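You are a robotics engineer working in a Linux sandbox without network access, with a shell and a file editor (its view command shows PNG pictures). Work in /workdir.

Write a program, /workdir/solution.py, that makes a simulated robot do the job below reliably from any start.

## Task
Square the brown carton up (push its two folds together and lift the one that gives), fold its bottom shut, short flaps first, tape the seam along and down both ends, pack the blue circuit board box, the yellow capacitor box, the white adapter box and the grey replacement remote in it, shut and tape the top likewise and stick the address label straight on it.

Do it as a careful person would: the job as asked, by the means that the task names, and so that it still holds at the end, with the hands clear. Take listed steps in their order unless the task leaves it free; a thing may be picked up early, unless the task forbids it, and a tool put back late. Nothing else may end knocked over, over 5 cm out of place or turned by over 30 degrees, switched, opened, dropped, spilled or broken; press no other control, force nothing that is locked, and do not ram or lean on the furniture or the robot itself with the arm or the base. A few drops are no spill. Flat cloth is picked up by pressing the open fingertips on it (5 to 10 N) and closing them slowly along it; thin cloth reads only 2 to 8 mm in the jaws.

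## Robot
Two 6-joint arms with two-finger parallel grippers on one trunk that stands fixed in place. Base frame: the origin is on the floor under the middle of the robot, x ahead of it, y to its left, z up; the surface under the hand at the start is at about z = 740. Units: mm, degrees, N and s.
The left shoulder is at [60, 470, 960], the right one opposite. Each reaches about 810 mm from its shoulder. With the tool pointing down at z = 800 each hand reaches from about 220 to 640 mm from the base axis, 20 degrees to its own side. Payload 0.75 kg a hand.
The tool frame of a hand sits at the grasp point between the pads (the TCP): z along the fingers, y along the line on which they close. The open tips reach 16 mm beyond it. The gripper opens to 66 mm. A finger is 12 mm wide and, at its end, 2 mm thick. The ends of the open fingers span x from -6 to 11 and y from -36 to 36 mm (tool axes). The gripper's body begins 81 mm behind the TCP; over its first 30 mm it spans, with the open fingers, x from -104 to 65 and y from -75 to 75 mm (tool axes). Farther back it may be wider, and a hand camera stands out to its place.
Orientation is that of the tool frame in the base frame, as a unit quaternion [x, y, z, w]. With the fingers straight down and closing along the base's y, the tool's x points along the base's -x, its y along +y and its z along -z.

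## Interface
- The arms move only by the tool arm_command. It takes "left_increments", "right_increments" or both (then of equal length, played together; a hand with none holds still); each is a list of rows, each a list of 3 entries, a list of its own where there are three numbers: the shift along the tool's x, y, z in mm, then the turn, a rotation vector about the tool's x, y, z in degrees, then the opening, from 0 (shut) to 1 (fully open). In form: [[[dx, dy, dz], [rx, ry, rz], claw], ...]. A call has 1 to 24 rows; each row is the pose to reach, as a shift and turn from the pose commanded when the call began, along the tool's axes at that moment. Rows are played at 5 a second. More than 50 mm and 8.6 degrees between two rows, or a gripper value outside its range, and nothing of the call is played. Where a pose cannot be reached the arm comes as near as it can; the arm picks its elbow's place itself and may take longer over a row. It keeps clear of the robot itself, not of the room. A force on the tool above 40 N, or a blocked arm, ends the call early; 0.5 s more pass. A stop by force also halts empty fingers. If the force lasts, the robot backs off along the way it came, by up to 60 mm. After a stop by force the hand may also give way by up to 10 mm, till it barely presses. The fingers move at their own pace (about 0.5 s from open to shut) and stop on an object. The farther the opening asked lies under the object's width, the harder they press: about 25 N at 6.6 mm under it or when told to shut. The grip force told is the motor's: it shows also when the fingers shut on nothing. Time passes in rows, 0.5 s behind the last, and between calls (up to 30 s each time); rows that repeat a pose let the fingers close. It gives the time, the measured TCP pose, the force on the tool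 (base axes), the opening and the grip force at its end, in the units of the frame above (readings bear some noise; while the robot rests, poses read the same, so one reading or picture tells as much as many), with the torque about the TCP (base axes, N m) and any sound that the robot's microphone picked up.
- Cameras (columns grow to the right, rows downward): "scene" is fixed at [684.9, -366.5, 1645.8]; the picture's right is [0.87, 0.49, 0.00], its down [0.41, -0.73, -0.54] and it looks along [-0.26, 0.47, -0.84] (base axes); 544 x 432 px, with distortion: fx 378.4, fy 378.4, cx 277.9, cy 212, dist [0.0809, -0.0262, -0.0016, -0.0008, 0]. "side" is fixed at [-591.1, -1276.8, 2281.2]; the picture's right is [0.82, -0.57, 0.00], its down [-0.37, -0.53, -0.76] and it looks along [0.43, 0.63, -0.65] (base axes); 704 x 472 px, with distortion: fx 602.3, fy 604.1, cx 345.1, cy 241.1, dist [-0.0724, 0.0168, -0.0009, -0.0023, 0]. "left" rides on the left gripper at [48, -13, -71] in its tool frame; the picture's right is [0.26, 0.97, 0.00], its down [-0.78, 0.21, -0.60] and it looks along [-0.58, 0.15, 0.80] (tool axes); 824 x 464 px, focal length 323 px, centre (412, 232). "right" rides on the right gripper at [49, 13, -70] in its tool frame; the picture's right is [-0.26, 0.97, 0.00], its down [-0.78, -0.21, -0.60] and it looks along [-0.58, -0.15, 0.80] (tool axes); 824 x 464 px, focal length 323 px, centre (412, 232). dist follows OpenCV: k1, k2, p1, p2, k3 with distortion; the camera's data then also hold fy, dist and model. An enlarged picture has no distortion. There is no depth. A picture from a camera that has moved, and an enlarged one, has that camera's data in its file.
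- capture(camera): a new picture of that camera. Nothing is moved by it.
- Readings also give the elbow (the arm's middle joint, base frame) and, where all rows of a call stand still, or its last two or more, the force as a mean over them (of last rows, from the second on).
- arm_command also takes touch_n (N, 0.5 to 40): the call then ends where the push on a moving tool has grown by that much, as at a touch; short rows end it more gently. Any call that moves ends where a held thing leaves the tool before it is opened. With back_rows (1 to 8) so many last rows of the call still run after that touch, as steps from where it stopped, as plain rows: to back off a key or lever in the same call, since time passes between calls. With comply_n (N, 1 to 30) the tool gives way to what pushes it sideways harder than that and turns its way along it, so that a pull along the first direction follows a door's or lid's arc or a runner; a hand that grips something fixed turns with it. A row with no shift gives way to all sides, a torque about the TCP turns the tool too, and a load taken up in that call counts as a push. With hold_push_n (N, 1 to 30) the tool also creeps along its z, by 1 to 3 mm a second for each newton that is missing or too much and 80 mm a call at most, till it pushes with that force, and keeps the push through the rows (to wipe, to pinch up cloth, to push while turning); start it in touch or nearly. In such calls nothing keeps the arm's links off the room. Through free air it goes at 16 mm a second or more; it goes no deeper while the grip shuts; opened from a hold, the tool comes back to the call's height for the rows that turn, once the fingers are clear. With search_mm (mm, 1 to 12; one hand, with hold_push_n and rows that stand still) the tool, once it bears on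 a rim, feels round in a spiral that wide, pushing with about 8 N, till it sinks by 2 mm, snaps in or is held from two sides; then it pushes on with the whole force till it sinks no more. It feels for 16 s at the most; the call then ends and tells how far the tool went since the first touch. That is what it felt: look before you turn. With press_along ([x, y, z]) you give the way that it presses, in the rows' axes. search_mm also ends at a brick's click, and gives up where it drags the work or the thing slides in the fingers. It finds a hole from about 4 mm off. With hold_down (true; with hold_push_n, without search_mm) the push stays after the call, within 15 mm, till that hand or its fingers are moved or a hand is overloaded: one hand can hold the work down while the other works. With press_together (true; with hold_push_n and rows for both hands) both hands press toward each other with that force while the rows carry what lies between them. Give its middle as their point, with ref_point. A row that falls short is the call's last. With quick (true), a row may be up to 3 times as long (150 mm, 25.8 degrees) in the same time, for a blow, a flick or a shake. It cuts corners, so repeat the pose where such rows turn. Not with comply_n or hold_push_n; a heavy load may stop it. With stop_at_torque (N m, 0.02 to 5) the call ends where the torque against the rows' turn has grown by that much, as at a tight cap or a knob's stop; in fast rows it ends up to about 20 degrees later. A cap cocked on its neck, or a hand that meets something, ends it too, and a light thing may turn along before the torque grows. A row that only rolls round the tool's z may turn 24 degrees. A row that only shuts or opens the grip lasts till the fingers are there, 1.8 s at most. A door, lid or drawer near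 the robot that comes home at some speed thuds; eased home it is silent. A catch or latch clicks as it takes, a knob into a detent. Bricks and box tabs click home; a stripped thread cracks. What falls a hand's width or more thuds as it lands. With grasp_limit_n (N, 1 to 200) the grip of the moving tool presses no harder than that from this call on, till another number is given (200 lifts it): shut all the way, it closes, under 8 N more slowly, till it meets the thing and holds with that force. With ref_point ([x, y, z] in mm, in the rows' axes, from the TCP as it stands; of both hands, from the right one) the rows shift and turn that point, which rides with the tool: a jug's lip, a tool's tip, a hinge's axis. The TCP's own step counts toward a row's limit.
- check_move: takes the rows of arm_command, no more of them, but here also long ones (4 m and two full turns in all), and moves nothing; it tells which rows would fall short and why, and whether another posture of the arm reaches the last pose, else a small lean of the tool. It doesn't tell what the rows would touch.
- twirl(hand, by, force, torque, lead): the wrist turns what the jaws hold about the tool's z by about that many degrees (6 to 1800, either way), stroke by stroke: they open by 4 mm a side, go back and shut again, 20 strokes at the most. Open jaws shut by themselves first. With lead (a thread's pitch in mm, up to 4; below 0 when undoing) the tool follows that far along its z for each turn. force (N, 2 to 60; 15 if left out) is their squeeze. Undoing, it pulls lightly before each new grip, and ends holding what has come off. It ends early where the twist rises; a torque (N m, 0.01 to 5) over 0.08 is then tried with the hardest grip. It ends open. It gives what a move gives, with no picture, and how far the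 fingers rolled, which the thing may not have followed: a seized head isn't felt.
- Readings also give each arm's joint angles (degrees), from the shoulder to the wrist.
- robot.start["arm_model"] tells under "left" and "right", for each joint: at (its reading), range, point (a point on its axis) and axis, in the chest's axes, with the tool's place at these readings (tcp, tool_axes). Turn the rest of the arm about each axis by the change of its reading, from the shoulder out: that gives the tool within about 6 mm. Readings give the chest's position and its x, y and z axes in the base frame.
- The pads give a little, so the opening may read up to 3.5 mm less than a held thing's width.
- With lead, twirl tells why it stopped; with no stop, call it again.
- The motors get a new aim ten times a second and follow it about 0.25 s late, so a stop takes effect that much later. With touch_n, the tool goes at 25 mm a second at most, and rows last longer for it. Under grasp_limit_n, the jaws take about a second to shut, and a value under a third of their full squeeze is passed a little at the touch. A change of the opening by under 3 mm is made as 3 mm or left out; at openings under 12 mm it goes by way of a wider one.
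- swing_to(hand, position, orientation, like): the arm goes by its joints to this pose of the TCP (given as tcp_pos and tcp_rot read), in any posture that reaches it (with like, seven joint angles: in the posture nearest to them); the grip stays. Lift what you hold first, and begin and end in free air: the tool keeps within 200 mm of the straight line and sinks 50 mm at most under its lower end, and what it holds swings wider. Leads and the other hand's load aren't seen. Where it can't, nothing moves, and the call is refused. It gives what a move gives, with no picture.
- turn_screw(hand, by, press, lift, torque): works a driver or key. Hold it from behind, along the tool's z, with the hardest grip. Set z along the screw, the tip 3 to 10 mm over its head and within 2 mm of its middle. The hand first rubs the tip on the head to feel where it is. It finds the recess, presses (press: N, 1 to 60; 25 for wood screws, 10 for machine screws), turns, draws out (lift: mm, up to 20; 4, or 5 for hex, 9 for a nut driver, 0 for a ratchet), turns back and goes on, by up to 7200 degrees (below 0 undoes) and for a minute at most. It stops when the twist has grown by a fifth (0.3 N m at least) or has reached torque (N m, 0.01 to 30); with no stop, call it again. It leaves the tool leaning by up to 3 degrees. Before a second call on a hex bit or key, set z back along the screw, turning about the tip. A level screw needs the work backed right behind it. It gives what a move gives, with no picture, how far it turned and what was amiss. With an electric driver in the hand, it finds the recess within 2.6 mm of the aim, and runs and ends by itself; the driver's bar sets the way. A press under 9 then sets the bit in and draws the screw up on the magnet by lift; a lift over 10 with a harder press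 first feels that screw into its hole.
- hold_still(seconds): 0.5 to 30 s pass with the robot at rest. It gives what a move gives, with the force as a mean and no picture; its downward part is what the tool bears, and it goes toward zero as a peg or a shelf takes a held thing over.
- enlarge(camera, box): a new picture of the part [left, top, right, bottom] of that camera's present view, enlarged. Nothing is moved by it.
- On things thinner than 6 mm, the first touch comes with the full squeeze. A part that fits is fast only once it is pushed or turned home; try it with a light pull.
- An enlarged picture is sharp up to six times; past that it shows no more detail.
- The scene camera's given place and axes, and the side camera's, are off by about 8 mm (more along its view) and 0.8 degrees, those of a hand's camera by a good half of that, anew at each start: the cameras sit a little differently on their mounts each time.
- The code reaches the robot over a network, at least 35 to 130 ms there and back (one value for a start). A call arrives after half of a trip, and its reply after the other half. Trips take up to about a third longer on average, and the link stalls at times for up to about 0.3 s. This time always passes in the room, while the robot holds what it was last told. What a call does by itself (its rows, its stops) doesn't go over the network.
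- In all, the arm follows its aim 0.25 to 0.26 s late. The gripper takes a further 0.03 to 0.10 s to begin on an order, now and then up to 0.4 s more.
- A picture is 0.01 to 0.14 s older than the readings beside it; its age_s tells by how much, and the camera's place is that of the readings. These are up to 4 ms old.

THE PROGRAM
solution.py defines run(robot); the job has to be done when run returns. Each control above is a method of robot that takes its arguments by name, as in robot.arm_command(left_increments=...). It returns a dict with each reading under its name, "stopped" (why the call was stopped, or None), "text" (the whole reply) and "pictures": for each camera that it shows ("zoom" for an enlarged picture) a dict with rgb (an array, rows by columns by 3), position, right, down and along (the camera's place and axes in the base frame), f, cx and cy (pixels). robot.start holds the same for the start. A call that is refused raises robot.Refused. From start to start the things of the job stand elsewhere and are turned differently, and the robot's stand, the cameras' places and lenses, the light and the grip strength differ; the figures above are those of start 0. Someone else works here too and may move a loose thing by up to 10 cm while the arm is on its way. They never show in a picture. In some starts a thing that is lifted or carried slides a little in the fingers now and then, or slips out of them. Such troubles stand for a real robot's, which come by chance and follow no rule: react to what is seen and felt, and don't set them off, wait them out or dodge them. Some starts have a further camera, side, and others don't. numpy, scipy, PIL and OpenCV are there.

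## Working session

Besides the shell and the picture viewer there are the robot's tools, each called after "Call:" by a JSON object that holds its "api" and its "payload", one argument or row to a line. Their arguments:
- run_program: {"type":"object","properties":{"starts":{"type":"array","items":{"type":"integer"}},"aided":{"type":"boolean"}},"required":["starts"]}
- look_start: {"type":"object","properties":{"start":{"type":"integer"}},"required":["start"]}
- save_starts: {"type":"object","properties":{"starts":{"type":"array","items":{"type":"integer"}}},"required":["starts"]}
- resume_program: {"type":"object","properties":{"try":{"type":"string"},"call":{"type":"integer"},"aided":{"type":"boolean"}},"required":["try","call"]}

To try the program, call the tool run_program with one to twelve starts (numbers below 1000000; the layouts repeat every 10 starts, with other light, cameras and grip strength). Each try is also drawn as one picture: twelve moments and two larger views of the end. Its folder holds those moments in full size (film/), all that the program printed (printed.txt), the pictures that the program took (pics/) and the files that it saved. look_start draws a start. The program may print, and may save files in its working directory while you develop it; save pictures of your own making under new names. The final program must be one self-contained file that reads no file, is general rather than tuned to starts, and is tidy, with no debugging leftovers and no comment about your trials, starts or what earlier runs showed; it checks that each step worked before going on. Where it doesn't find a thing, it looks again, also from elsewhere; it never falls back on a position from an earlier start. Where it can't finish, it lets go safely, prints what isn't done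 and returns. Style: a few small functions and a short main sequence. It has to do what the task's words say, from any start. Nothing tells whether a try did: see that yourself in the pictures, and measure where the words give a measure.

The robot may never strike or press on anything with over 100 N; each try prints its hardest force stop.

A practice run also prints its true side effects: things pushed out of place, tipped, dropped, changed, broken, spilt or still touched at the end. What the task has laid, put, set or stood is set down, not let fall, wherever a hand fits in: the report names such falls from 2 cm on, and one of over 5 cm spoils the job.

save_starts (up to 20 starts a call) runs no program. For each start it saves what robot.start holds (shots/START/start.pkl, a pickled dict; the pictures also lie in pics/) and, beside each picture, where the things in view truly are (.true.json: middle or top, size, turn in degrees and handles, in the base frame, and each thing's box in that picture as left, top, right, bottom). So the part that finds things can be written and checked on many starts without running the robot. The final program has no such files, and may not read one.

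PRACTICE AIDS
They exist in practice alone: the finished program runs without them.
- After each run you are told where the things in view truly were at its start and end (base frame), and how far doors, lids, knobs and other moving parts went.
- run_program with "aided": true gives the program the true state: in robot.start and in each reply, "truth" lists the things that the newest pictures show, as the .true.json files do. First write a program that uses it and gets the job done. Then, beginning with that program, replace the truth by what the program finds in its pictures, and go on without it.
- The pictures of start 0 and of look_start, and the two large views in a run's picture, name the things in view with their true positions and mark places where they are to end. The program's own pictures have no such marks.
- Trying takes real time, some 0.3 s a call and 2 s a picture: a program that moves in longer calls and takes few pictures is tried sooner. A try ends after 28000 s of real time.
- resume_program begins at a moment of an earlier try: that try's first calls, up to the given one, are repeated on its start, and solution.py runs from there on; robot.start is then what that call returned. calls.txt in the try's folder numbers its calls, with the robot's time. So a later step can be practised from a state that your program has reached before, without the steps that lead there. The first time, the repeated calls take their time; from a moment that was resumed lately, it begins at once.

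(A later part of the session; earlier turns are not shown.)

```bash
cd /workdir/dev; cat src/1_base.py src/2_see.py
```

```text
"""Squares up a flat carton, shuts and tapes its bottom, packs it, shuts and tapes its top and labels it.

Units are mm, degrees, N and s; poses are in the base frame. The arms and cameras are first calibrated
against each other. Every later step finds its work in fresh pictures and is checked before the next.
"""
import contextlib
import itertools
import re
from collections import namedtuple

import cv2
import numpy as np
from numpy.linalg import norm
from scipy.optimize import least_squares
from scipy.spatial.transform import Rotation

X, Y, Z = np.eye(3)
TABLE = 740


class Trouble(Exception):
    """A step has failed."""


class Missing(Trouble):
    """A thing is not found on the bench."""


def tries(trouble, count=3):
    """Count the tries of a loop that is left on success."""
    yield from range(count)
    raise Trouble(trouble)


# ---------------------------------------------------------------- geometry

def vec(*values):
    return np.array(values if len(values) > 1 else values[0], float)


def unit(v):
    return v / norm(v)


def sin(angle):
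    return np.sin(np.radians(angle))


def cos(angle):
    return np.cos(np.radians(angle))


def turn(rotvec):
    return Rotation.from_rotvec(rotvec, degrees=True).as_matrix()


def rotvec(R):
    return Rotation.from_matrix(R).as_rotvec(degrees=True)


def heading(azimuth):
    return vec(cos(azimuth), sin(azimuth), 0)


def azimuth(v):
    return np.degrees(np.arctan2(v[1], v[0]))


def frame(z, x):
    """Axes with the given z, and x as near as can be to the given one."""
    y = unit(np.cross(z, x))
    return np.column_stack([np.cross(y, unit(z)), y, unit(z)])


def leaning(toward, angle):
    """Tool axes with the fingers down and leaning toward a level direction; the jaws close across it."""
    return frame(toward * sin(angle) - Z * cos(angle), -toward * cos(angle) - Z * sin(angle))


# ---------------------------------------------------------------- arms

SHOULDER = {'left': vec(60, 470, 960), 'right': vec(60, -470, 960)}
MIRROR = {'left': vec(-1, 1, 1, -1, 1, -1), 'right': np.ones(6)}
UPPER_ARM, FOREARM, HAND, TIP = vec(60, 0, 300), 300, 200, 16
LOWEST, HIGHEST = vec(-175, -104, 2, -175, 0, -175), vec(175, 70, 178, 175, 126, 175)
STIFFNESS = vec(2.7, 4.6, 4.0, 1.3, 4.0, 0.25)    # N m per degree
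JAWS = 66

Way = namedtuple('Way', 'p R claw push', defaults=(None,) * 4)    # what is None stays as it is


def lifted(way, height):
    return Way(way.p + Z * height, way.R, way.claw)


def backed(way, distance):
    return Way(way.p - way.R[:, 2] * distance, way.R, way.claw)


def tips(point, R, claw=None, push=None):
    """The way that has the fingers' very ends at a point."""
    return Way(point - R[:, 2] * TIP, R, claw, push)


def forward(side, q):
    """The joints' places and axes, and the tool's place and axes, at joint angles q."""
    places, axes, p, R = [], [], SHOULDER[side], np.eye(3)
    links = (0 * Z, UPPER_ARM, 0 * Z, FOREARM * Z, 0 * Z, HAND * Z)
    for angle, axis, link in zip(q, vec(Z, Y, Y, Z, Y, Z) * MIRROR[side][:, None], links):
        places.append(p)
        axes.append(R @ axis)
        R = R @ turn(axis * angle)
        p = p + R @ link
    return vec(places), vec(axes), p, R


def inverse(side, p, R):
    """Joint angles, elbow up and wrist bent forward, for a pose of the tool; the arm stretches if it is too far."""
    def corner(a, b, opposite):
        return np.degrees(np.arccos(np.clip((a * a + b * b - opposite ** 2) / (2 * a * b), -1, 1)))
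    wrist, upper, bent = p - R[:, 2] * HAND - SHOULDER[side], norm(UPPER_ARM), azimuth(UPPER_ARM[[2, 0]])
    q1 = azimuth(wrist)
    q2 = azimuth((wrist[2], norm(wrist[:2]))) - corner(upper, norm(wrist), FOREARM) - bent
    q3 = 180 - corner(upper, FOREARM, norm(wrist)) + bent
    M = (turn(Z * q1) @ turn(Y * (q2 + q3))).T @ R
    return vec(q1, q2, q3, azimuth(M[:, 2]), azimuth((M[2, 2], norm(M[2, :2]))), azimuth(M[2] * (-1, 1, 1))) * MIRROR[side]


def true_pose(side, q, fault):
    """Where the tool is when the motors read q; fault holds the joints' offsets and the shoulder's shift and tilt."""
    p, R = forward(side, q + fault[:6])[2:]
    tilt = turn([*fault[9:11], 0])
    return SHOULDER[side] + fault[6:9] + tilt @ (p - SHOULDER[side]), tilt @ R


class Arm:
    """What one arm has been asked to do, and the order that makes its soft joints do that."""

    def __init__(self, side):
        self.side, self.fault, self.claw = side, np.zeros(17), 1
        self.weight, self.lever = 0, np.zeros(3)    # of a held tool, and from the hand to where that tool works
        self.source = None                          # the way at which a held thing was picked up
        self.adrift = False                         # a row has fallen short, so the robot's aim is not known

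    def restart(self, q, sent):
        self.q, self.sent, self.push = q, sent, np.zeros(3)
        self.p, self.R = true_pose(self.side, q, self.fault)
        self.sense, self.trim = np.zeros(6), np.zeros(6)

    def joints(self, p, R):
        back, base = turn([*self.fault[9:11], 0]).T, SHOULDER[self.side]
        return inverse(self.side, base + back @ (p - base - self.fault[6:9]), back @ R) - self.fault[:6]

    def order(self, p, R, claw, push, share):
        """The pose to command so that the tool gets to p, R and pushes there, given sag and friction."""
        q = self.joints(p, R)
        if np.abs(q - self.q).max() > 60 or (q < LOWEST - 8).any() or (q > HIGHEST + 8).any():
            raise Trouble(f'the {self.side} hand cannot reach {p.round()}')
        self.sense = np.clip(self.sense + (q - self.q) / 0.15, -1, 1)
        self.p, self.R, self.q, self.claw, self.push = p, R, q, claw, push
        places, axes, tool, _ = forward(self.side, q)
        spans = np.diff([*places[[1, 2, 4]], tool], axis=0) @ heading(azimuth(places[4] - places[0])) / 300
        sag = vec(0, 0.15 + spans @ (0.98, 0.7, 0.38), 0.28, 0, 0, 0)
        friction = vec(0.16, max(0.4, 0.6 + spans @ (0.36, 0.29, 0)), 0.42, 0.17, 0.24, 0.17)
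        moments = np.cross(tool + R @ self.lever - places, push * share) + np.cross(tool - places, Z * self.weight)
        aim = q - sag + 0.9 * friction * self.sense + self.trim + (moments * axes).sum(1) / 1000 / STIFFNESS
        return (*forward(self.side, np.clip(aim, LOWEST + 1, HIGHEST - 1))[2:], claw)


def between(start, end, k):
    return start[0] + (end[0] - start[0]) * k, start[1] @ turn(rotvec(start[1].T @ end[1]) * k)


def steps_needed(start, end, shift, angle):
    return int(max(norm(end[0] - start[0]) / shift, norm(rotvec(start[1].T @ end[1])) / angle)) + 1


class Bot:
    """Moves the hands by true poses and takes calibrated pictures."""

    def __init__(self, robot):
        self.robot, self.reply, self.scene_fault = robot, robot.start, np.zeros(6)
        self.gun = self.grip = self.gun_home = None    # where the tape gun lies, how it is held, where it belongs
        self.place, self.rim = WORK_PLACE, ON_LEGS     # where the standing carton was left
        self.feeder = None                             # the middle and axes of the label on its feeder
        self.arm = {side: Arm(side) for side in SHOULDER}
        self.restart()
        self.lens = {name: View(robot.start['pictures'][name]) for name in ('scene', *SHOULDER)}
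        for side, arm in self.arm.items():
            self.lens[side] = self.lens[side].seen_from(*arm.sent)

    def restart(self):
        for side, arm in self.arm.items():
            R = Rotation.from_quat(self.reply[side + '_tcp_rot']).as_matrix()
            arm.restart(self.angles(side), (vec(self.reply[side + '_tcp_pos']), R))

    def angles(self, side):
        return np.delete(self.reply[side + '_joint angles'], 2)

    def pose(self, side):
        return true_pose(side, self.angles(side), self.arm[side].fault)

    def width(self, side):
        return self.reply[side + '_width']

    def move(self, ways, step=30, swing=6):
        """Lead each hand through its list of ways, in step with the other; where a push gets too hard, ease it."""
        arms, legs = [self.arm[side] for side in ways], list(zip(*ways.values()))
        for share in (1, 0.5, 0):
            rows, ends = self.plan(arms, legs, share, step, swing)
            done = self.play(arms, rows)
            if done == len(rows):
                return
            legs = ends[done][0]
            if not ends[done][1] or 'force' not in self.reply['stopped']:
                break
        raise Trouble(self.reply['stopped'].split(';')[0])

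    def plan(self, arms, legs, share, step, swing):
        """The rows of orders, and for each the legs that are left and whether a push is meant there."""
        rows, ends = [[arm.sent for arm in arms]], []
        for n, leg in enumerate(legs):
            starts = [Way(arm.p, arm.R, arm.claw, arm.push) for arm in arms]
            idle = [start if way.p is None else start._replace(push=0 * Z) for start, way in zip(starts, leg)]
            goals = [Way(*(old if new is None else new for old, new in zip(*pair))) for pair in zip(idle, leg)]
            count = max(max(steps_needed(a, b, step, swing), int(norm(b.push - a.push) / 4)) for a, b in zip(starts, goals))
            for k in np.arange(1, count + 1) / count:
                last = rows[-1]
                orders = [arm.order(*between(a, b, k), b.claw, a.push + (b.push - a.push) * k, share)
                          for arm, a, b in zip(arms, starts, goals)]
                parts = max(steps_needed(a, b, 49, 8.5) for a, b in zip(last, orders))
                rows += [[(*between(a, b, (i + 1) / parts), b[2]) for a, b in zip(last, orders)] for i in range(parts)]
                ends += [([goals] + legs[n + 1:], any(way.push.any() for way in starts + goals))] * parts
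        return rows[1:], ends

    def play(self, arms, rows):
        """The number of rows that were played to their end."""
        for first in range(0, len(rows), 24):
            increments, batch = {}, rows[first:first + 24]
            for arm, poses in zip(arms, zip(*batch)):
                p0, R0 = arm.sent
                increments[arm.side + '_increments'] = [
                    [((p - p0) @ R0).tolist(), rotvec(R0.T @ R).tolist(), float(claw)] for p, R, claw in poses]
            self.reply = self.robot.arm_command(**increments)
            for arm, pose in zip(arms, batch[-1]):
                arm.sent = pose[:2]
                arm.adrift |= arm.side + ' hand out of reach' in self.reply['text']
            if self.reply['stopped']:
                self.restart()
                row = re.search(r'row (\d+)', self.reply['stopped'])
                return min(first + (int(row[1]) if row else 24), len(rows)) - 1
        return len(rows)

    def go(self, side, *ways, **pace):
        self.move({side: ways}, **pace)

    def both(self, *pairs, **pace):
        self.move(dict(zip(SHOULDER, zip(*pairs))), **pace)

    def shift(self, side, *shifts, **pace):
        self.go(side, *[Way(self.arm[side].p + shift) for shift in shifts], **pace)

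    def grasp(self, side, claw=0):
        """Shut or open the jaws, and tell how far apart they end."""
        self.go(side, Way(claw=claw), *[Way()] * 4)
        return self.width(side)

    def settle(self, *sides):
        """In free air, take out what the model of sag and friction has missed."""
        for side in sides * 2:
            arm = self.arm[side]
            if norm(self.pose(side)[0] - arm.p) > 1.5:
                miss = arm.q - self.angles(side)
                clear = np.abs(miss) > 0.1
                arm.trim = np.clip(arm.trim + clear * miss * np.where(miss * arm.sense > 0, 1, 0.3), -2, 2)
                arm.sense = np.where(clear, np.sign(miss), arm.sense)
                self.go(side, Way())

    def travel(self, side, way, height=1030):
        """Up to a safe height, over by the joints, and down to the way."""
        def raised(p, R):
            p = vec(p[0], p[1], max(p[2], height))
            wrist = p - R[:, 2] * HAND - SHOULDER[side]
            return p - heading(azimuth(wrist)) * max(0, norm(wrist[:2]) - np.sqrt(565 ** 2 - wrist[2] ** 2)), R
        arm = self.arm[side]
        q0, q1 = arm.joints(*raised(arm.p, arm.R)), arm.joints(*raised(way.p, way.R))
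        shares = np.linspace(0, 1, int(np.abs(q1 - q0).max() / 5) + 2)
        over = [Way(*raised(*true_pose(side, q0 + (q1 - q0) * k, arm.fault))) for k in shares]
        arm.trim = np.zeros(6)
        self.go(side, *over, Way(claw=way.claw), step=40, swing=8)
        if arm.adrift:
            self.swing(side, arm.q)
        self.go(side, way, step=40, swing=8)

    def swing(self, side, q):
        """Let the robot find its own way to a posture."""
        p, R = forward(side, q)[2:]
        self.reply = self.robot.swing_to(hand=side, position=p.tolist(), orientation=Rotation.from_matrix(R).as_quat().tolist(),
                                         like=np.insert(q, 2, 0).tolist())
        self.arm[side].restart(q, (p, R))
        self.arm[side].adrift = False

    def wait(self, seconds):
        for _ in range(seconds // 15):
            self.reply = self.robot.hold_still(seconds=15)

    def level(self, height):
        """The calibration leaves all heights open by a common amount; take that much off them."""
        self.scene_fault[2] -= height
        for arm in self.arm.values():
            arm.fault[8] -= height
            arm.p = arm.p - Z * height

    def camera(self, name, q=None):
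        """Where a camera is told to be and where it truly is, both as a frame that its lens is fixed in."""
        if name == 'scene':
            told = self.lens[name].place
            return (told, np.eye(3)), (told + self.scene_fault[:3], turn(self.scene_fault[3:]))
        q, fault = self.angles(name) if q is None else q, self.arm[name].fault
        p, R = true_pose(name, q, fault)
        return forward(name, q)[2:], (p + R @ fault[11:14], R @ turn(fault[14:]))

    def look(self, name, middle, radius):
        """An enlarged view of a ball in space, or None if that camera does not see its middle."""
        told, true = self.camera(name)
        lens = self.lens[name] if name == 'scene' else self.lens[name].moved_to(*true)
        size = vec(lens.rgb.shape[1::-1])
        spot, depth = lens.project(middle), lens.depth(middle)
        if depth < 30 or (spot < 0).any() or (spot > size).any():
            return None
        half = np.clip(lens.f * radius / depth, size[0] / 12, size / 2)
        spot = np.clip(spot, half, size - half)
        box = [int(v) for v in (*(spot - half), *(spot + half))]
        return View(self.robot.enlarge(camera=name, box=box)['pictures']['zoom']).seen_from(*told).moved_to(*true)


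# ---------------------------------------------------------------- pictures

class View:
    """A picture with the place and axes of its camera."""

    def __init__(self, picture):
        self.picture, self.rgb, self.f = picture, picture['rgb'], picture['f']
        self.place = vec(picture['position'])
        self.axes = turn(rotvec(np.column_stack([picture[k] for k in ('right', 'down', 'along')])))

    def moved_to(self, p, R):
        view = View(self.picture)
        view.place, view.axes = p + R @ self.place, R @ self.axes
        return view

    def seen_from(self, p, R):
        return self.moved_to(-p @ R, R.T)

    def depth(self, points):
        return (points - self.place) @ self.axes[:, 2]

    def project(self, points):
        d = (points - self.place) @ self.axes
        return d[..., :2] / np.maximum(d[..., 2:], 1) * self.f + (self.picture['cx'], self.picture['cy'])

    def sample(self, image, points):
        return cv2.remap(image, self.project(points).astype(np.float32), None, cv2.INTER_LINEAR)

    def colours(self):
        """Log brightness, red over green and green over blue, all taken from the grey of the table."""
        mix = vec((1 / 3, 1, 0), (1 / 3, -1, 1), (1 / 3, 0, -1))
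        logs = cv2.GaussianBlur((np.log(self.rgb + 8.0) @ mix).astype(np.float32), None, 0.8)
        grey = (np.abs(logs[..., 1:]).max(2) < 0.17) & (logs[..., 0] > 4.3)
        return logs - (np.median(logs[grey], 0) if grey.sum() > 1000 else np.float32((5, 0, 0)))


def grid(corner, across, down, width, height):
    rows, columns = np.indices((height, width))
    return corner + columns[..., None] * across + rows[..., None] * down


# ---------------------------------------------------------------- calibration

POSTURES = [(5, 15, 75, 5, 90, -50), (5, 10, 130, 105, 65, -125), (10, 20, 115, 100, 95, -20), (5, 25, 90, 80, 90, 25),
            (65, 35, 70, -40, 100, 40), (65, 40, 65, -60, 80, 85), (65, 15, 120, -80, 60, 120),
            (60, 10, 125, -105, 40, 60), (60, 30, 60, -55, 85, -85), (55, 30, 65, -45, 55, -115)]
ARM_SPREAD = [1, 0.3, 0.3, 3, 3, 3] + [5, 4, 2] + [0.2] * 2 + [4] * 3 + [0.3] * 3
SPREAD = vec(ARM_SPREAD * 2 + [7] * 3 + [0.6] * 3)


def features(view):
    """Keypoints, descriptors and rays of the view, laid flat on the back of the bench and on its top."""
    grey, found = cv2.cvtColor(view.rgb, cv2.COLOR_RGB2GRAY), []
    for corner, down, height in ((vec(810, 600, 1060), unit(vec(-0.42, 0, -1)), 400), (vec(750, 600, 760), -X, 520)):
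        keys, descriptors = cv2.SIFT_create(1000, enable_precise_upscale=True).detectAndCompute(
            view.sample(grey, grid(corner, -Y, down, 1300, height)), None)
        spots = vec([key.pt for key in keys]).reshape(-1, 2)
        rays = corner + spots @ vec(-Y, down) - view.place
        found.append((spots, descriptors, rays / norm(rays, axis=1)[:, None]))
    return found


def shared_rays(one, other):
    """Pairs of rays that meet in the same point of some flat thing."""
    for (spots, descriptors, rays), (spots2, descriptors2, rays2) in zip(one, other):
        if min(len(spots), len(spots2)) < 10:
            continue
        pairs = np.array([(a.queryIdx, a.trainIdx) for a, b in cv2.BFMatcher().knnMatch(descriptors, descriptors2, 2)
                          if a.distance < 0.75 * b.distance])
        while len(pairs) >= 10:
            flat = cv2.findHomography(spots[pairs[:, 0]], spots2[pairs[:, 1]], cv2.RANSAC, 1.5, maxIters=400)[1][:, 0] > 0
            if flat.sum() < 10:
                break
            yield from zip(rays[pairs[flat, 0]], rays2[pairs[flat, 1]])
            pairs = pairs[~flat]


def calibrate(bot):
    """Look at the bench from many postures and find the faults of arms and cameras that make all rays meet."""
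    shots = []
    for side in SHOULDER:
        rest(bot)
        for q in POSTURES:
            bot.travel(side, Way(*forward(side, vec(q))[2:], 1), 930)
            bot.go(side, Way())
            shots.append((side, bot.angles(side), View(bot.robot.capture(camera=side)['pictures'][side])))
    rest(bot)
    for spot in [vec(730, y, 870) for y in (-380, -220, 30, 160, 290)] + [vec(600, 480, 790), vec(430, 470, 760), vec(480, -260, 760)]:
        shots += [('scene', None, view) for view in [bot.look('scene', spot, 130)] if view]
    found = [features(view) for _, _, view in shots]
    i, j, ray, ray2 = map(np.array, zip(*[(i, j, *rays) for i, j in itertools.combinations(range(len(shots)), 2)
                                          if shots[i][0] != 'scene' for rays in shared_rays(found[i], found[j])]))

    def gaps(faults):
        bot.arm['left'].fault, bot.arm['right'].fault, bot.scene_fault = np.split(faults, (17, 34))
        places, turns = [], []
        for name, q, view in shots:
            told, true = bot.camera(name, q)
            turns.append(true[1] @ told[1].T)
            places.append(true[0] + turns[-1] @ (view.place - told[0]))
        base = vec(places)[j] - vec(places)[i]
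        a, b = np.einsum('nij,nj->ni', vec(turns)[i], ray), np.einsum('nij,nj->ni', vec(turns)[j], ray2)
        return 320 * (np.cross(base, a) * b).sum(1) / np.hypot(norm(np.cross(base, a), axis=1), norm(np.cross(base, b), axis=1))

    def misfit(faults, pixels):
        e = gaps(faults) / pixels
        return np.r_[e / (1 + e * e) ** 0.4 / 2, faults / SPREAD]

    faults = 0 * SPREAD
    for pixels in (10, 3, 1, 0.4):
        faults = least_squares(misfit, faults, x_scale=SPREAD, max_nfev=8, args=(pixels,)).x
    gap = np.abs(gaps(faults))
    for arm in bot.arm.values():
        arm.p, arm.R = true_pose(arm.side, arm.q, arm.fault)
    note('calibration', len(gap), float(np.median(gap)), int((gap[j >= 20] < 1).sum()), int((gap[(i < 10) & (j >= 10) & (j < 20)] < 1).sum()))
    if np.median(gap) > 0.5:
        raise Trouble('the pictures do not agree')


def watching(place, target):
    """The way at which a hand's camera has the target in sight above the fingers."""
    off = target - place - Z * 70
    return Way(place, leaning(unit(off * (1, 1, 0)), azimuth((-off[2], norm(off[:2]))) - 20), 1)


# The hands rest out of the way and out of the scene camera's sight lines, their own cameras toward the work.
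RESTING = {'left': watching(vec(380, 330, 1060), vec(430, 20, 790)), 'right': watching(vec(300, -600, 1060), vec(430, 20, 790))}


def rest(bot, *sides):
    for side in sides or SHOULDER:
        if norm(bot.arm[side].p - RESTING[side].p) > 20:
            bot.travel(side, RESTING[side])
```

```bash
cd /workdir/dev; cat src/3_find.py src/4_gun.py src/6_tape.py
```

```text
# ---------------------------------------------------------------- finding things

def best(score, guess, spread, rounds=20):
    """The values about the guess that score highest, by an evolution strategy that is started twice."""
    random, middle = np.random.default_rng(0), vec(guess)
    for width in (1, 0.3):
        shape = np.diag(vec(spread) * width) ** 2
        for _ in range(rounds):
            trials = random.multivariate_normal(0 * middle, shape, 48)
            elite = trials[np.argsort([-score(middle + trial) for trial in trials])[:10]]
            middle, shape = middle + elite.mean(0), 0.55 * shape + 0.045 * elite.T @ elite
    return middle


# A thing's top is drawn as rectangles (x, y, length, width, colour), the first of them its outline.
Thing = namedtuple('Thing', 'name side top marks')
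PAPER, TEXT, INK, RED = (0.45, 0, 0), (-0.05, 0, 0), (-0.9, 0, 0), (-0.1, 0.7, 0.05)
BLUE_BOX = Thing('blue box', 'left', TABLE + 26, [
    (0, 0, 125, 55, (-0.45, -0.42, -0.52)), (0, 0, 86, 33, PAPER), (0, 7.5, 75, 7, TEXT), (0, -6.5, 67, 11, TEXT)])
YELLOW_BOX = Thing('yellow box', 'left', TABLE + 30, [
    (0, 0, 85, 50, (-0.1, 0.2, 0.8)), (0, 0, 58, 30, PAPER), (0, 7, 51, 6, TEXT), (0, -6, 51, 6, TEXT)])
WHITE_BOX = Thing('white box', 'left', TABLE + 34, [
    (0, 0, 90, 52, (0.38, 0, 0)), (0, 0, 62, 31, PAPER), (0, 8, 56, 5, TEXT), (0, -6, 56, 9, TEXT)])
REMOTE = Thing('remote', 'right', TABLE + 19, [
    (0, 0, 150, 42, (0.05, 0, -0.06)), (-23, 0, 23, 23, INK), (-23, 0, 10, 10, PAPER), (58.5, 10, 7, 7, RED),
    (-52.5, -9, 5, 16, RED), (-52.5, 13.5, 5, 7, (-0.4, -0.4, -0.6)), (-52.5, 4.5, 5, 7, (0, 0.2, 0.8)),
    *[(x, y, 7.5, 7.5, INK) for x in (7, 19, 31, 43) for y in (-12, 0, 12)]])
LABEL = Thing('label', 'left', TABLE + 75, [
    (0, 0, 114, 76, (1.1, 0, 0)), (-35, 0, 25, 48, (0.4, 0, 0)), (-6, 7, 4, 48, (0.7, 0, 0)), (46, 9, 5, 44, (0.5, 0, 0))])
MARGIN = 7


def drawing(thing, pixel):
    """Places in a thing's top and the colours there."""
    half = vec(thing.marks[0][2:4]) / 2 + MARGIN
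    y, x = np.mgrid[-half[1]:half[1]:0.5, -half[0]:half[0]:0.5]
    image = np.zeros((*x.shape, 3))
    for u, v, length, width, colour in thing.marks:
        image[(abs(x - u) < length / 2) & (abs(y - v) < width / 2)] = colour
    layers = [cv2.resize(layer, None, fx=0.5 / pixel, fy=0.5 / pixel, interpolation=cv2.INTER_AREA)
              for layer in (np.dstack([x, y, 0 * x]), cv2.GaussianBlur(image, None, 2))]
    return layers[0], layers[1].astype(np.float32)


def find(view, thing, around, radius, ignore=None):
    """The middle and heading of the top that looks most like the thing's, and how alike they are (up to 1)."""
    colours, matches = np.clip(view.colours(), -1, 1), []
    if ignore is not None and view.depth(ignore).min() > 10:
        cv2.fillConvexPoly(colours, cv2.convexHull(np.int32(view.project(ignore))), (0, 0, 0))
    spots, image = drawing(thing, 2)
    size = int(radius + spots[..., 0].max())
    for angle in range(0, 360, 8):
        along, across = 2 * heading(angle), 2 * heading(angle + 90)
        plan = grid(around - (along + across) * size / 2, along, across, size, size)
        fits = cv2.matchTemplate(view.sample(colours, plan) + np.float32(np.random.rand(size, size, 3) / 8), image, cv2.TM_CCOEFF_NORMED)
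        _, likeness, _, (column, row) = cv2.minMaxLoc(fits)
        matches.append((likeness, *(plan[row, column] - turn(Z * angle) @ spots[0, 0]), angle))
    spots, image = drawing(thing, 1)

    def alike(v):
        return cv2.matchTemplate(view.sample(colours, v[:3] + spots @ turn(Z * v[3]).T), image, cv2.TM_CCOEFF_NORMED)[0, 0]

    rough = max(matches)[1:]
    v = best(lambda v: alike(v) - ((v[2] - around[2]) / 60) ** 2, rough, (2, 2, 3, 3), 8)
    return v[:3], v[3], alike(v)


def warmth(colours):
    return np.minimum(colours[..., 1] / 0.2, (colours[..., 1] + colours[..., 2]) / 0.46) * 3 - 1.5


def redness(colours):
    return (colours[..., 1] - colours[..., 2] - 0.2) * 8


def votes(view, hue):
    """From 1 where the picture has a hue to -1 where it has not, and near 0 where the dark robot may hide it."""
    colours = view.colours()
    sure = np.clip(hue(colours), -np.clip(2.5 * colours[..., 0] + 2.5, 0.1, 1), np.clip(2 * colours[..., 0] + 3.6, 0, 1))
    return cv2.resize(sure, None, fx=0.5, fy=0.5, interpolation=cv2.INTER_AREA)


def cover(views, shape, guesses, spread):
    """The values at which a shape (for each hue, its convex parts) best covers the views, and how well (up to 1)."""
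    guesses, spread = vec(guesses), vec(spread)
    maps = [(view, hue, votes(view, hue)) for view in views for hue in shape(guesses[0])]

    def covered(values, measure=np.asarray):
        parts, total = shape(values), 0
        for view, hue, image in maps:
            mask = np.zeros(image.shape, np.uint8)
            for part in parts[hue]:
                cv2.fillConvexPoly(mask, cv2.convexHull(np.int32((view.project(part) - 0.5) * 8)), 1, shift=4)
            total += cv2.countNonZero(mask) * cv2.mean(measure(image), mask)[0]
        return total

    values = max((best(lambda v: covered(v) - 30 * norm((v - guess) / spread) ** 2, guess, spread)
                  for guess in sorted(guesses, key=covered)[-3:]), key=covered)
    return values, covered(values) / (1 + covered(values, np.abs))


def box(*spans):
    return vec(list(itertools.product(*spans)))


def disc(x, y, radius, heights):
    return vec([(x + radius * cos(a), y + radius * sin(a), z) for a in range(0, 360, 15) for z in heights])


# The gun's axes: from the roller's middle, x away from the handle, y toward the roll, z along the roller.
HANDLE, HUB, ROLL = box((-294, -160), (22.5, 44), (-16, 13)), disc(-105, 59, 36.7, [27.5]), disc(-105, 59, 53.5, [-32, 28])
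GUN_MIDDLE = vec(-141.5, 50.5, 29)


def gun_shape(p, G):
    handle, hub, roll = (p + part @ G.T for part in (HANDLE, HUB, ROLL))
    return {redness: [handle, hub], warmth: [handle, roll]}


LENGTH, WIDTH, HEIGHT, FLAP = 225, 155, 101, 75


def carton_shape(p, C, shear, upper, lower):
    """Walls and flaps about the carton's middle, x along it and z up its tube.

    Flaps go in the order far, near, left, right, by their angle from the wall's plane; at 90 they are shut.
    """
    along, across = X * LENGTH / 2, heading(shear) * WIDTH / 2
    parts = []
    for k, (out, half) in enumerate([(along, across), (-along, across), (across, along), (-across, along)]):
        edge, inward = vec(out + half, out - half), -unit(out - unit(half) * (out @ unit(half)))
        parts.append(np.vstack([edge + Z * HEIGHT / 2, edge - Z * HEIGHT / 2]))
        for up, angle in ((Z, upper[k]), (-Z, lower[k])):
            hinge = edge - vec(unit(half), -unit(half)) * 2 + up * (HEIGHT / 2 + 4 * (k > 1) * sin(angle))
            parts.append(np.vstack([hinge, hinge + FLAP * (up * cos(angle) + inward * sin(angle))]))
    return {warmth: [p + part @ C.T for part in parts]}


def views_of(bot, middle, radius):
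    """Pictures of a ball in space from all cameras that are outside it and see it."""
    views = [bot.look(name, middle, radius) for name in bot.lens if norm(bot.camera(name)[1][0] - middle) > radius]
    return [view for view in views if view]


# ---------------------------------------------------------------- tape gun

GRIP = vec(-195, 33, -4), turn(Y * -46) @ turn(Z * 180) @ leaning(X, 0)    # the tool in the gun's axes
PARKING = vec(168, -176, 862), turn(Z * 21)                                # on the robot's stand
GUN_WEIGHT, ROCKING = 5, 0.007                                             # it rocks in the jaws by so many degrees per N mm


def gun_way(grip, p, G, push=None):
    return Way(p + G @ grip[0], G @ grip[1], None, push)


def see_gun(bot, middle, radius, angles=range(0, 360, 20)):
    """The pose of the gun where it lies, on the bench or on the stand; None if it is not seen about there."""
    def pose(v):
        return v[:3] - turn(Z * v[3]) @ GUN_MIDDLE, turn(Z * v[3])
    views = [view for name in ('scene', 'right') for view in [bot.look(name, middle, 190 + radius)] if view]
    steps = range(-radius, radius + 1, 30)
    guesses = [(x, y, GUN_MIDDLE[2] + (PARKING[0][2] if x < 190 else TABLE + 29), angle)
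               for x, y in middle[:2] + box(steps, steps) for angle in angles]
    v, quality = cover(views, lambda v: gun_shape(*pose(v)), guesses, (20, 20, 4, 10))
    seen('gun', v, quality, views, gun_shape(*pose(v)))
    return pose(v) if quality > 0.6 else None


def feel_gun(bot):
    """See how the gun sits in the jaws, for it creeps under its own weight."""
    def pose(v):
        G = R @ GRIP[1].T @ turn(v[3:])
        return p - G @ v[:3], G
    (p, R), (hold, held) = bot.pose('right'), bot.grip
    views = [bot.look('right', p, 300)]
    v, quality = cover(views, lambda v: gun_shape(*pose(v)), [(*hold, *rotvec(GRIP[1] @ held.T))], (6, 1, 4, 2, 7, 4))
    seen('held', v, quality, views, gun_shape(*pose(v)))
    if quality < 0.6 or bot.width('right') < 17:
        raise Trouble('the tape gun has left the hand')
    bot.grip = v[:3], turn([-v[3], -v[4], 0]) @ GRIP[1]
    bot.arm['right'].lever = -v[:3] @ bot.grip[1]


def seek_gun(bot):
    for spot in [vec(460, -150, 800), vec(400, -280, 800), vec(400, 50, 800), vec(100, -200, 890)]:
        found = see_gun(bot, spot, 150)
        if not found:
            bot.travel('right', watching(vec(spot[0] / 3 + 130, spot[1] - 150, 1060), spot))
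            found = see_gun(bot, spot, 150)
        if found:
            return found
    raise Trouble('the tape gun is nowhere to be seen')


def take_gun(bot):
    """Look again from just above the gun, then take it by the handle and lift it."""
    for _ in tries('the tape gun cannot be taken', 5):
        p, G = bot.gun or seek_gun(bot)
        bot.travel('right', lifted(gun_way(GRIP, p, G), 140)._replace(claw=1), 1000)
        bot.gun = see_gun(bot, p + G @ GUN_MIDDLE, 60, [azimuth(G[:, 0])])
        if not bot.gun or norm(bot.gun[0] - p) > 30:
            continue
        way = gun_way(GRIP, *bot.gun)
        bot.go('right', lifted(way, 45)._replace(claw=0.8))
        bot.settle('right')
        bot.go('right', way, step=12)
        if 17 < bot.grasp('right') < 27:
            break
        bot.go('right', Way(claw=0.8), Way(), lifted(way, 60))
    bot.grip, bot.arm['right'].weight = (GRIP[0], turn(Y * -8) @ GRIP[1]), GUN_WEIGHT
    bot.gun_home = bot.gun_home or (vec(*bot.gun[0][:2], TABLE + 29), bot.gun[1])
    bot.shift('right', Z * 30, step=8)
    probe('lift', 'gun')
    bot.shift('right', Z * 130, step=20)


def lay_gun(bot, p, G):
    """Set the gun down; its drooping nose lands first and turns it back in the jaws."""
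    arm = bot.arm['right']
    bot.go('right', gun_way(GRIP, p + Z * 110, G), step=25)
    feel_gun(bot)
    grip = bot.grip[0], GRIP[1]
    bot.go('right', gun_way(grip, p + Z * 70, G), step=15)
    bot.settle('right')
    arm.weight, arm.lever = 0, 0 * Z
    bot.go('right', gun_way(grip, p - Z * 2, G, -Z * 2), step=6)
    probe('laid', 'gun')
    bot.grasp('right', 0.8)
    bot.grip = None
    bot.shift('right', Z * 140, step=20)
    bot.gun = see_gun(bot, p + G @ GUN_MIDDLE, 30, [azimuth(G[:, 0])])
    rest(bot)
    if not bot.gun:
        raise Trouble('the tape gun does not lie where it was put')


def swing_gun(p, G):
    """Ways that take the gun from over where it lies to where it hangs ready, its weight always on one side."""
    start, ready, angle = gun_way(GRIP, p + Z * 140, G).p, vec(330, -330, 1080), azimuth(G[:, 0])
    return [Way(start + (ready - start) * k + Z * 50 * sin(180 * k),
                turn(Z * (angle - (115 + angle) * k)) @ turn(Y * 46 * min(1, 2 * k)) @ GRIP[1]) for k in np.linspace(0, 1, 11)]


def clear_gun_away(bot):
    """The gun lies where the carton is to be worked on, so it waits on the robot's stand."""
    take_gun(bot)
    lay_gun(bot, *PARKING)


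def fetch_gun(bot):
    take_gun(bot)
    bot.go('right', *swing_gun(*bot.gun))
    feel_gun(bot)


def park_gun(bot):
    """Swing the gun back from where it hangs ready, or from wherever on that way it is, and lay it on the stand."""
    ways = swing_gun(*PARKING)
    nearest = np.argmin([norm(rotvec(way.R.T @ bot.arm['right'].R)) for way in ways])
    bot.go('right', *ways[nearest::-1])
    lay_gun(bot, *PARKING)


def return_gun(bot):
    put_box(bot, LABEL_PLACE, SHUT)
    take_gun(bot)
    lay_gun(bot, *bot.gun_home)


# ---------------------------------------------------------------- taping

def roller(bot, box, x, z, lean, forth=0, down=0, aside=0):
    """The way that has the gun's roller at a place by the seam, pushing there."""
    G, push = box.axes @ np.column_stack([-Z, X, -Y]) @ turn(Z * lean), box.axes @ (forth, 0, -down)
    moment = np.cross(bot.grip[0], push @ G) - np.cross((85, 17, 0), GUN_WEIGHT * Z @ G)
    rocked = turn(-Z * np.clip(0.5 + ROCKING * moment[2], -7, 7)) @ bot.grip[1]
    return gun_way((bot.grip[0], rocked), box.at(x, aside, z + 6), G, push)


def lay_tape(bot, box):
    """Roll the tape up the far end, along the seam and down the near end, and cut it."""
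    def roll(*stations):
        bot.go('right', *[roller(bot, box, *station) for station in stations], step=4, swing=2.5)

    bot.go('right', roller(bot, box, 140, 40, 14, aside=-80), roller(bot, box, 145, -20, 14), step=20)
    feel_gun(bot)
    bot.go('right', roller(bot, box, 140, -52, 12), step=10)
    bot.settle('right')
    probe('near')
    roll((124, -52, 12), (124, -52, 12, -6), (124, -25, 13, -6, -3), (124, -2, 22, -6, -3))
    probe('far')
    roll((121, 15, 25, -3, -3), (110, 17, 28, -1), (108, 12, 28, 0, 10), (42, 12, 28, -1, 11))
    probe('along')
    feel_gun(bot)
    bot.shift('left', Z * 30, Z * 70 + box.y * 120)
    roll((-25, 12, 35, -1, 11))
    bot.go('left', box.poke(30, 78, 38, -65, 45), box.poke(30, 48, 23, -65, 45))
    bot.go('left', box.poke(30, 48, 8, -65, 45, push=-Z * 15), step=5)
    roll((-102, 12, 50, -1, 9), (-108, 15, 53, -1, 2), (-135, 14, 55))
    feel_gun(bot)
    roll((-135, -16, 55))
    bot.settle('right')
    probe('edge')
    roll((-123, -17, 55))
    probe('touch')
    roll((-123, -18, 55, 6))
    probe('press')
    roll((-123, -46, 55, 6))
    probe('down')
    roll((-130, -48, 40, 3), (-134, -50, 16, 3))
    probe('cut')
    roll((-148, -45, 14))
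    bot.go('right', roller(bot, box, -200, -10, 35, aside=-170))
    bot.shift('left', Z * 50)


def shows_tape(view, box, start, direction, length):
    """Whether the face of the carton is redder in its middle than at both sides, nearly all along a stretch."""
    red = view.sample(view.colours(), grid(start - box.y * 60, box.y, direction * 2, 121, length // 2))[..., 1]
    note('tape', np.percentile(red[:, 48:73].mean(1) - np.c_[red[:, :18], red[:, -18:]].mean(1), (0, 15, 50, 100)) * 100)
    seen('tape', (0,), 0, [view], {0: [grid(start - box.y * 60, box.y * 120, direction * length, 2, 2).reshape(-1, 3)]})
    return np.mean(red[:, 48:73].mean(1) - np.c_[red[:, :18], red[:, -18:]].mean(1) > 0.025) > 0.85


def is_taped(bot):
    """Look at the seam from above, and at each end from beside it."""
    box = see_box(bot, SHUT)
    found = [shows_tape(bot.look('scene', box.at(0, 0, 0), 140), box, box.at(-100, 0, 4), box.x, 200)]
    for side, end in zip(SHOULDER, (-1, 1)):
        wall = box.at(112 * end, 0, -14)
        bot.travel(side, watching(box.at(180 * end, -90 * end, 45), wall))
        found.append(shows_tape(bot.look(side, wall, 90), box, wall, -Z, 32))
    rest(bot)
    return all(found)


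def tape(bot):
    """The left fingers hold both long flaps down, astride the seam, while the right hand works the gun."""
    box = put_box(bot, WORK_PLACE, (88, 88, 55, 55))
    bot.travel('left', box.poke(-75, 0, 100, 0, 40, 0.7), box.rim + 115)
    bot.settle('left')
    bot.go('left', box.poke(-75, 0, 60, 0, 40, 0.7), box.poke(-75, 0, 13, 0, 40, 0.7, -Z * 20), step=6)
    probe('straddle')
    fetch_gun(bot)
    lay_tape(bot, box)
    park_gun(bot)
    if not is_taped(bot):
        raise Trouble('the tape is not seen all along the seam and down both ends')
```

```bash
cd /workdir/dev; cat src/7_pack.py src/8_main.py; cat x2.py mk2.py; cat dry2.py
```

```text
# ---------------------------------------------------------------- packing

BENCH = {'left': [(450, 470), (560, 470), (340, 470), (450, 300), (450, 130)],
         'right': [(470, -290), (560, -290), (360, -290), (450, -150)]}
WALL = 615
FINGERS = box((-12, 0, 14), (-58, 58), [-40])    # their outer faces, where they pass the feeder's top
BODY = vec((-104, 0, -97), (65, 0, -76), (0, -75, -90), (0, 75, -90))


def see_thing(bot, thing, p, radius):
    """Look for a thing about a place; the label's print is not to be taken for that of a box."""
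    view, label = bot.look(thing.side, p, 80 + radius), None
    if thing in (BLUE_BOX, YELLOW_BOX, WHITE_BOX) or len(thing.marks) == 1:
        label = bot.feeder[0] + box((-62, 62), (-43, 43), [0]) @ bot.feeder[1].T
    return find(view, thing, p, radius, label) if view else (p, 0, 0)


def sightings(bot, *things):
    """Look over the bench from one place after another, and yield what seems to lie where, and how it is turned."""
    side = things[0].side
    for kinds, spot in itertools.product((things[:1], things), BENCH[side]):
        bot.travel(side, watching(vec(spot[0] - 130, spot[1] * 0.9, 1030), vec(*spot, things[0].top)))
        for thing in kinds:
            p, angle, likeness = see_thing(bot, thing, vec(*spot, thing.top), 200)
            if likeness > 0.4:
                yield thing, p, angle
    raise Missing(f'the {things[0].name} is nowhere to be had')


def tumbled(thing):
    """A thing as it may lie after a fall: on its back or on its side, with no print on top."""
    length, width, colour = thing.marks[0][2:]
    return thing._replace(marks=thing.marks[:1]), thing._replace(top=TABLE + width, marks=[(0, 0, length, thing.top - TABLE, colour)])


def see_feeder(bot):
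    for _, p, _ in sightings(bot, LABEL):
        bot.travel('left', watching(p + (-130, -20, 170), p), 960)
        p, angle, likeness = see_thing(bot, LABEL, p, 60)
        if likeness > 0.6:
            bot.feeder = vec(*p[:2], (2 * p[2] + LABEL.top) / 3), frame(Z, heading(angle) * np.sign(cos(angle)))
            return bot.feeder


def bite(thing):
    return min(15, thing.top - TABLE - 6)


def clearance(bot, way):
    """How far the open fingers stay from the label and its feeder, and the hand's body from the wall at the bench's end."""
    fingers, body = (way.p + part @ way.R.T for part in (FINGERS, BODY))
    spots = (fingers - bot.feeder[0]) @ bot.feeder[1][:, :2]
    gaps = [(abs(spots - middle) - half).max(1).min() for middle, half in (((0, 0), (57, 38)), ((26, 0), (59, 60)))]
    return min(*gaps, WALL - body[:, 1].max())


def grasping(bot, thing, p, angle):
    """The jaws across a thing, leaning no more than it takes to keep clear; the hand's bulk is away from the wall."""
    along = heading(angle) * -np.sign(cos(angle + 60 * (thing.side == 'left')))
    ways = [tips(vec(p[0], p[1], thing.top - bite(thing)), frame(-Z, along) @ turn(X * lean), 1) for lean in (0, -6, 6, -12, 12, -18, 18)]
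    return max(ways, key=lambda way: min(clearance(bot, way), 6))


def holds(bot, thing):
    return abs(bot.width(thing.side) - thing.marks[0][3] + 1) < 5


def pick(bot, wanted):
    """Come down on a thing in stages, looking anew at each, and lift it; returns it as it lay."""
    side = wanted.side
    for thing, p, angle in sightings(bot, wanted, *tumbled(wanted)):
        for height in (150, 70, 70, 70):
            way = backed(grasping(bot, thing, p, angle), height)
            bot.travel(side, Way(way.p + way.R[:, 0] * (20 + height / 8), way.R, 1), 850)
            before, (p, angle, likeness) = p, see_thing(bot, thing, vec(*p[:2], thing.top), 110)
            if likeness < 0.5:
                break
            if height < 100 and norm(p[:2] - before[:2]) < 12:
                way = grasping(bot, thing, p, angle)
                bot.travel(side, backed(way, 70), 0)
                bot.settle(side)
                bot.go(side, way, step=10)
                bot.grasp(side)
                probe('grasp', thing.name[:4])
                taken = holds(bot, thing)
                bot.arm[side].source = way if taken else None
                bot.grasp(side, 0 if taken else 1)
                bot.go(side, backed(way, 80)._replace(claw=None), step=12)
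                if taken:
                    return thing
                break


def lower(bot, side, way, above):
    """Lower what is held until it stands or is at the way; tells how far above the way it has stopped."""
    for height in (*range(above, 0, -15), -2):
        bot.go(side, lifted(way, height)._replace(claw=0), step=5)
        if bot.pose(side)[0][2] > way.p[2] + height + 7:
            break
    probe('down', 'box', 'remote')
    return bot.pose(side)[0][2] - way.p[2]


def let_go(bot, side):
    arm = bot.arm[side]
    bot.grasp(side, min(1, (bot.width(side) + 8) / JAWS))
    arm.source = None
    bot.shift(side, -arm.R[:, 2] * 20, -arm.R[:, 2] * 20 + Z * 50, step=12)


def lies_in(bot, box, thing):
    """Look into the carton for a thing, either way up, on the bottom or on what is packed already."""
    bot.travel(thing.side, watching(box.at(-50, 0, 170), box.at(0, 0, -60)))
    return any(see_thing(bot, kind, vec(*box.place[:2], kind.top + floor), 80)[2] > 0.55
               for kind in (thing, *tumbled(thing)) for floor in (8, 38))


def pack(bot, thing, x, floor, lean):
    """Set a thing down in the carton, crosswise from the left hand or lengthwise from the right.

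    The hand leans by the given turn, so that its outer finger clears the wall.
    """
    box = put_box(bot, PACK_PLACE, SPLAYED)
    try:
        thing = pick(bot, thing)
    except Missing:
        if lies_in(bot, box, thing):
            return
        raise
    side, tilt = thing.side, norm(lean)
    R = box.axes @ turn(lean) @ frame(-Z, Y if side == 'left' else -X)
    hand, axes = bot.pose(side)
    p, _, likeness = see_thing(bot, thing, hand + axes[:, 2] * (TIP - bite(thing)), 25)
    slid = np.clip((p - hand) @ axes[:, 0], -20, 20) * (likeness > 0.55)
    height = floor + (thing.top - TABLE - bite(thing)) * cos(tilt) + thing.marks[0][3] / 2 * sin(tilt)
    way = tips(box.at(x, -10 * (side == 'right'), height + TABLE - UPRIGHT) - R[:, 0] * slid, R)
    bot.travel(side, lifted(way, 116 - floor), 960)
    bot.settle(side)
    if not holds(bot, thing):
        raise Trouble(f'the {thing.name} has left the hand')
    if lower(bot, side, way, 105 - floor) > 38:
        raise Trouble(f'the {thing.name} has caught on its way into the carton')
    let_go(bot, side)
    rest(bot)


# ---------------------------------------------------------------- label

STUCK_LABEL = LABEL._replace(top=UPRIGHT + 6, marks=[(0, 0, 120, 82, (0, 0.3, 0.4))] + LABEL.marks)
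LABEL_ASIDE = -32


def pinching(point, toward, pitch, claw=None):
    return tips(point, frame(toward * cos(pitch) - Z * sin(pitch), np.cross(Z, toward)), claw)


def take_label(bot):
    """Pinch the end that stands out from the feeder and draw the label off; tells how far the hand is turned against it.

    The hand never points straight away from its shoulder, for there its wrist cannot follow.
    """
    p, axes = see_feeder(bot)
    along, end = axes[:, 0], p - axes[:, 0] * 57
    off = azimuth(along) - azimuth(end - SHOULDER['left'])
    askew = np.copysign(max(0, 12 - abs(off)), off)
    toward = heading(azimuth(along) + askew)
    bot.travel('left', pinching(end - along * 25 + Z * 5, toward, 12, 0.5), 880)
    bot.settle('left')
    bot.go('left', pinching(end + along * 17, toward, 12), step=6)
    bot.grasp('left')
    probe('pinch', 'label')
    bot.go('left', pinching(end + along * 10 + Z * 6, toward, 12), pinching(end - along * 20 + Z * 15, toward, 12), step=3)
    bot.go('left', pinching(end - along * 100 + Z * 50, toward, 12), pinching(end - along * 100 + Z * 150, toward, 15), step=10)
    probe('off', 'label')
    return askew


def stick_label(bot):
    """Lay the label lengthwise on one flap, hold it down with the right hand while the left lets go, and press it on."""
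    for _ in tries('the label does not get onto the carton'):
        box = put_box(bot, LABEL_PLACE, SHUT)
        toward = heading(box.place[2] + take_label(bot))
        ways = [pinching(box.at(-38, LABEL_ASIDE, 6 + z), toward, pitch) for z, pitch in ((110, 20), (50, 17), (30, 20), (15, 25), (6, 30))]
        bot.travel('left', ways[0], 960)
        bot.settle('left')
        bot.go('left', *ways[1:], step=6)
        probe('laid', 'label')
        bot.travel('right', box.poke(15, LABEL_ASIDE, 45, 70, 55), 960)
        bot.settle('right')
        bot.go('right', box.poke(15, LABEL_ASIDE, 8, 70, 55, push=-Z * 9), step=5)
        bot.grasp('left', 0.2)
        bot.shift('left', Z * 3 - box.x * 35, step=4)
        probe('out', 'label')
        bot.shift('left', Z * 80 - box.x * 40)
        bot.shift('right', Z * 40)
        rest(bot, 'right')
        bot.travel('left', box.poke(48, LABEL_ASIDE, 40, 0, 25, 0.7), 930)
        bot.settle('left')
        for x in range(48, -49, -24):
            above = box.poke(x, LABEL_ASIDE, 20, 0, 25, 0.7)
            bot.go('left', above, box.poke(x, LABEL_ASIDE, 8, 0, 25, 0.7, -Z * 10), Way(), Way(), above, step=8)
        bot.travel('left', watching(box.at(-110, 40, 190), box.at(0, LABEL_ASIDE, 0)))
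        p, angle, likeness = see_thing(bot, STUCK_LABEL, box.at(0, LABEL_ASIDE, 6), 60)
        rest(bot)
        if likeness > 0.5:
            if abs(sin(angle - box.place[2])) > sin(8):
                raise Trouble('the label sits askew')
            return


# ---------------------------------------------------------------- the job

STEPS = [
    ('calibrate arms and cameras', calibrate),
    ('clear the tape gun away', clear_gun_away),
    ('measure the height of the bench', level_bench),
    ('open the carton', open_carton),
    ('square the carton', square_carton),
    ('stand it bottom up', stand_up),
    ('fold the short bottom flaps', fold_ends),
    ('fold the long bottom flaps', fold_sides),
    ('tape the bottom', tape),
    ('turn the carton over', turn_over),
    ('spread the top flaps', open_top),
    ('find the label feeder', see_feeder),
    ('pack the blue box', pack, BLUE_BOX, 0, 8, 0 * Y),
    ('pack the yellow box', pack, YELLOW_BOX, 69, 8, -20 * Y),
    ('pack the white box', pack, WHITE_BOX, -69, 8, 20 * Y),
    ('pack the remote', pack, REMOTE, 0, 41, 8 * X),
    ('fold the short top flaps', fold_ends),
    ('fold the long top flaps', fold_sides),
    ('tape the top', tape),
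    ('put the tape gun back', return_gun),
    ('stick the label on', stick_label)]


def withdraw(bot):
    """After a mishap, put back what is still held and get both hands clear."""
    for side, arm in reversed(bot.arm.items()):
        arm.restart(bot.angles(side), arm.sent)
        held = bot.width(side) > 12
        if side == 'right' and bot.grip and held:
            bot.shift(side, Z * 80, step=15)
            park_gun(bot)
        elif arm.source and held:
            bot.travel(side, backed(arm.source, 80)._replace(claw=0))
            lower(bot, side, arm.source, 30)
            let_go(bot, side)
        else:
            if side == 'right' and bot.grip:
                bot.gun = bot.grip = None
            arm.source, arm.weight, arm.lever = None, 0, 0 * Z
            bot.grasp(side, max(arm.claw, 0.3))
            bot.shift(side, Z * 10 - arm.R[:, 2] * 30, step=10)
    rest(bot)


def recover(bot):
    """Withdraw; if that fails again and again, leave the way out to the robot."""
    for _ in range(3):
        with contextlib.suppress(Trouble, bot.robot.Refused):
            return withdraw(bot)
    for side, way in RESTING.items():
        with contextlib.suppress(Trouble, bot.robot.Refused):
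            bot.swing(side, bot.arm[side].joints(way.p, way.R))


def attempt(bot, step, *details):
    """Do a step, starting it afresh after each mishap; tells whether it is done."""
    for _ in range(4):
        try:
            step(bot, *details)
            return True
        except (Trouble, bot.robot.Refused) as trouble:
            print(f'{step.__name__}: {trouble}')
            recover(bot)
    return False


def run(robot):
    bot = Bot(robot)
    for n, (_, *step) in enumerate(STEPS):
        if not attempt(bot, *step):
            print('Not done:', ', '.join(words for words, *_ in STEPS[n:]))
            return
    print('The carton is packed, taped and labelled.')
STAGES = [s[1:] for s in STEPS]
HEAR = False
#!/usr/bin/env python3
"""mk2.py exp.py [run_dir_prefix:stage ...]: src/*.py + dbg.py + exp.py -> solution.py (with the states to resume from)"""
import sys, pickle, glob, py_compile, os
os.chdir('/workdir/dev')
src = ''.join(open(f).read() for f in sorted(glob.glob('src/*.py'))) + open('dbg.py').read() + open(sys.argv[1]).read() + open('fakes.py').read()
R = {}
for a in sys.argv[2:]:
    pre, stage = a.split(':')
    for d in sorted(glob.glob(f'/workdir/runs/{pre}*')):
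        for k, n, state in pickle.load(open(d + '/marks.pkl', 'rb')):
            if k == int(stage):
                st = pickle.loads(state)[2]; R[round(st['reply']['time_s'], 1)] = state; print('resume', os.path.basename(d), 'call', n, 'stage', k)
src = src.replace('RESUME = None', 'RESUME = ' + repr(R))
open('../solution.py', 'w').write(src); py_compile.compile('../solution.py', doraise=True)
#!/usr/bin/env python3
"""dry2.py: check reach etc. of ../solution.py on an ideal fake robot; vision is replaced by exp's FAKE hooks"""
import sys, os, pickle, json, glob, io, contextlib
os.makedirs('/tmp/dry', exist_ok=True); os.chdir('/tmp/dry')
S = {}; exec(open('/workdir/solution.py').read(), S); globals().update({k: v for k, v in S.items() if k[0] != '_'})
n = sys.argv[1] if len(sys.argv) > 1 else '3'
class Fake:
    Refused = KeyError
    def __init__(s):
        s.start = pickle.load(open(f'/workdir/shots/{n}/start.pkl', 'rb')); T = {}
        for f in glob.glob(f'/workdir/shots/{n}/pics/*.true.json'):
            for t in json.load(open(f))['things']: T[t['name']] = t
        s.start['truth'] = list(T.values()); s.r = dict(s.start); s.k = 0; s.seen = set()
    def out(s, arms=()):
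        for a in arms: s.r[a.side + '_joint angles'] = np.insert(a.q, 2, 0); s.r[a.side + '_width'] = S.get('FAKE_WIDTH', {}).get(a.side, 0) if a.claw == 0 else a.claw * 66
        s.r['stopped'] = None; s.r['text'] = ''; s.r['pictures'] = {**s.start['pictures'], 'zoom': s.start['pictures']['scene']}; return dict(s.r)
    def arm_command(s, **kw): s.k += 1; s.r['time_s'] += len(list(kw.values())[0]) * .2 + .6; return s.out(S['BOT'].arm.values())
    def capture(s, **kw): return s.out()
    enlarge = hold_still = swing_to = capture
order = Arm.order; worst = {}
def checked(self, p, R, claw, push, share):
    q = self.joints(p, R); w = p - R[:, 2] * 200 - SHOULDER[self.side]; d = norm(w); m = min((q - LOWEST)[[0, 1, 2, 3, 5]].min(), (HIGHEST - q).min())
    low = min((p + R @ vec(x, y, z))[2] for x, y, z in ((-104, 0, -97), (65, 0, -76), (0, 75, -90), (0, -75, -90)))
    bad = max(d - 578, (14 - q[4]), 4 - m, np.abs(q - self.q).max() - 30, 735 - low)
    if bad > 0:
        st = [f for f in traceback.extract_stack() if f.filename == '<string>' and f.name not in ('move', 'plan', 'press', 'go', 'both', 'shift', 'travel', '<listcomp>', 'run', 'order', 'trace_move', 'roll')]; key = (self.side, *[f'{f.name}:{f.lineno}' for f in st[-2:]])
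        if bad > worst.get(key, (0,))[0]: worst[key] = (bad, f'p={p.round()} reach {d:.0f} low {low:.0f} q={q.round()}')
    return order(self, p, R, claw, push, share)
Arm.order = checked; S['DRY'] = True
if 'fake' in S: S['fake']()
buf = io.StringIO()
with contextlib.redirect_stdout(buf): f = Fake(); S['run'](f)
for k, v in worst.items(): print(*k, v[1])
L = buf.getvalue(); i = max(L.find('TROUBLE'), L.find('Traceback'), L.find('File "')); print(L[i:][:900] if i >= 0 else '', 'dry done', f.k, 'calls', round(f.r['time_s']), 's')
```

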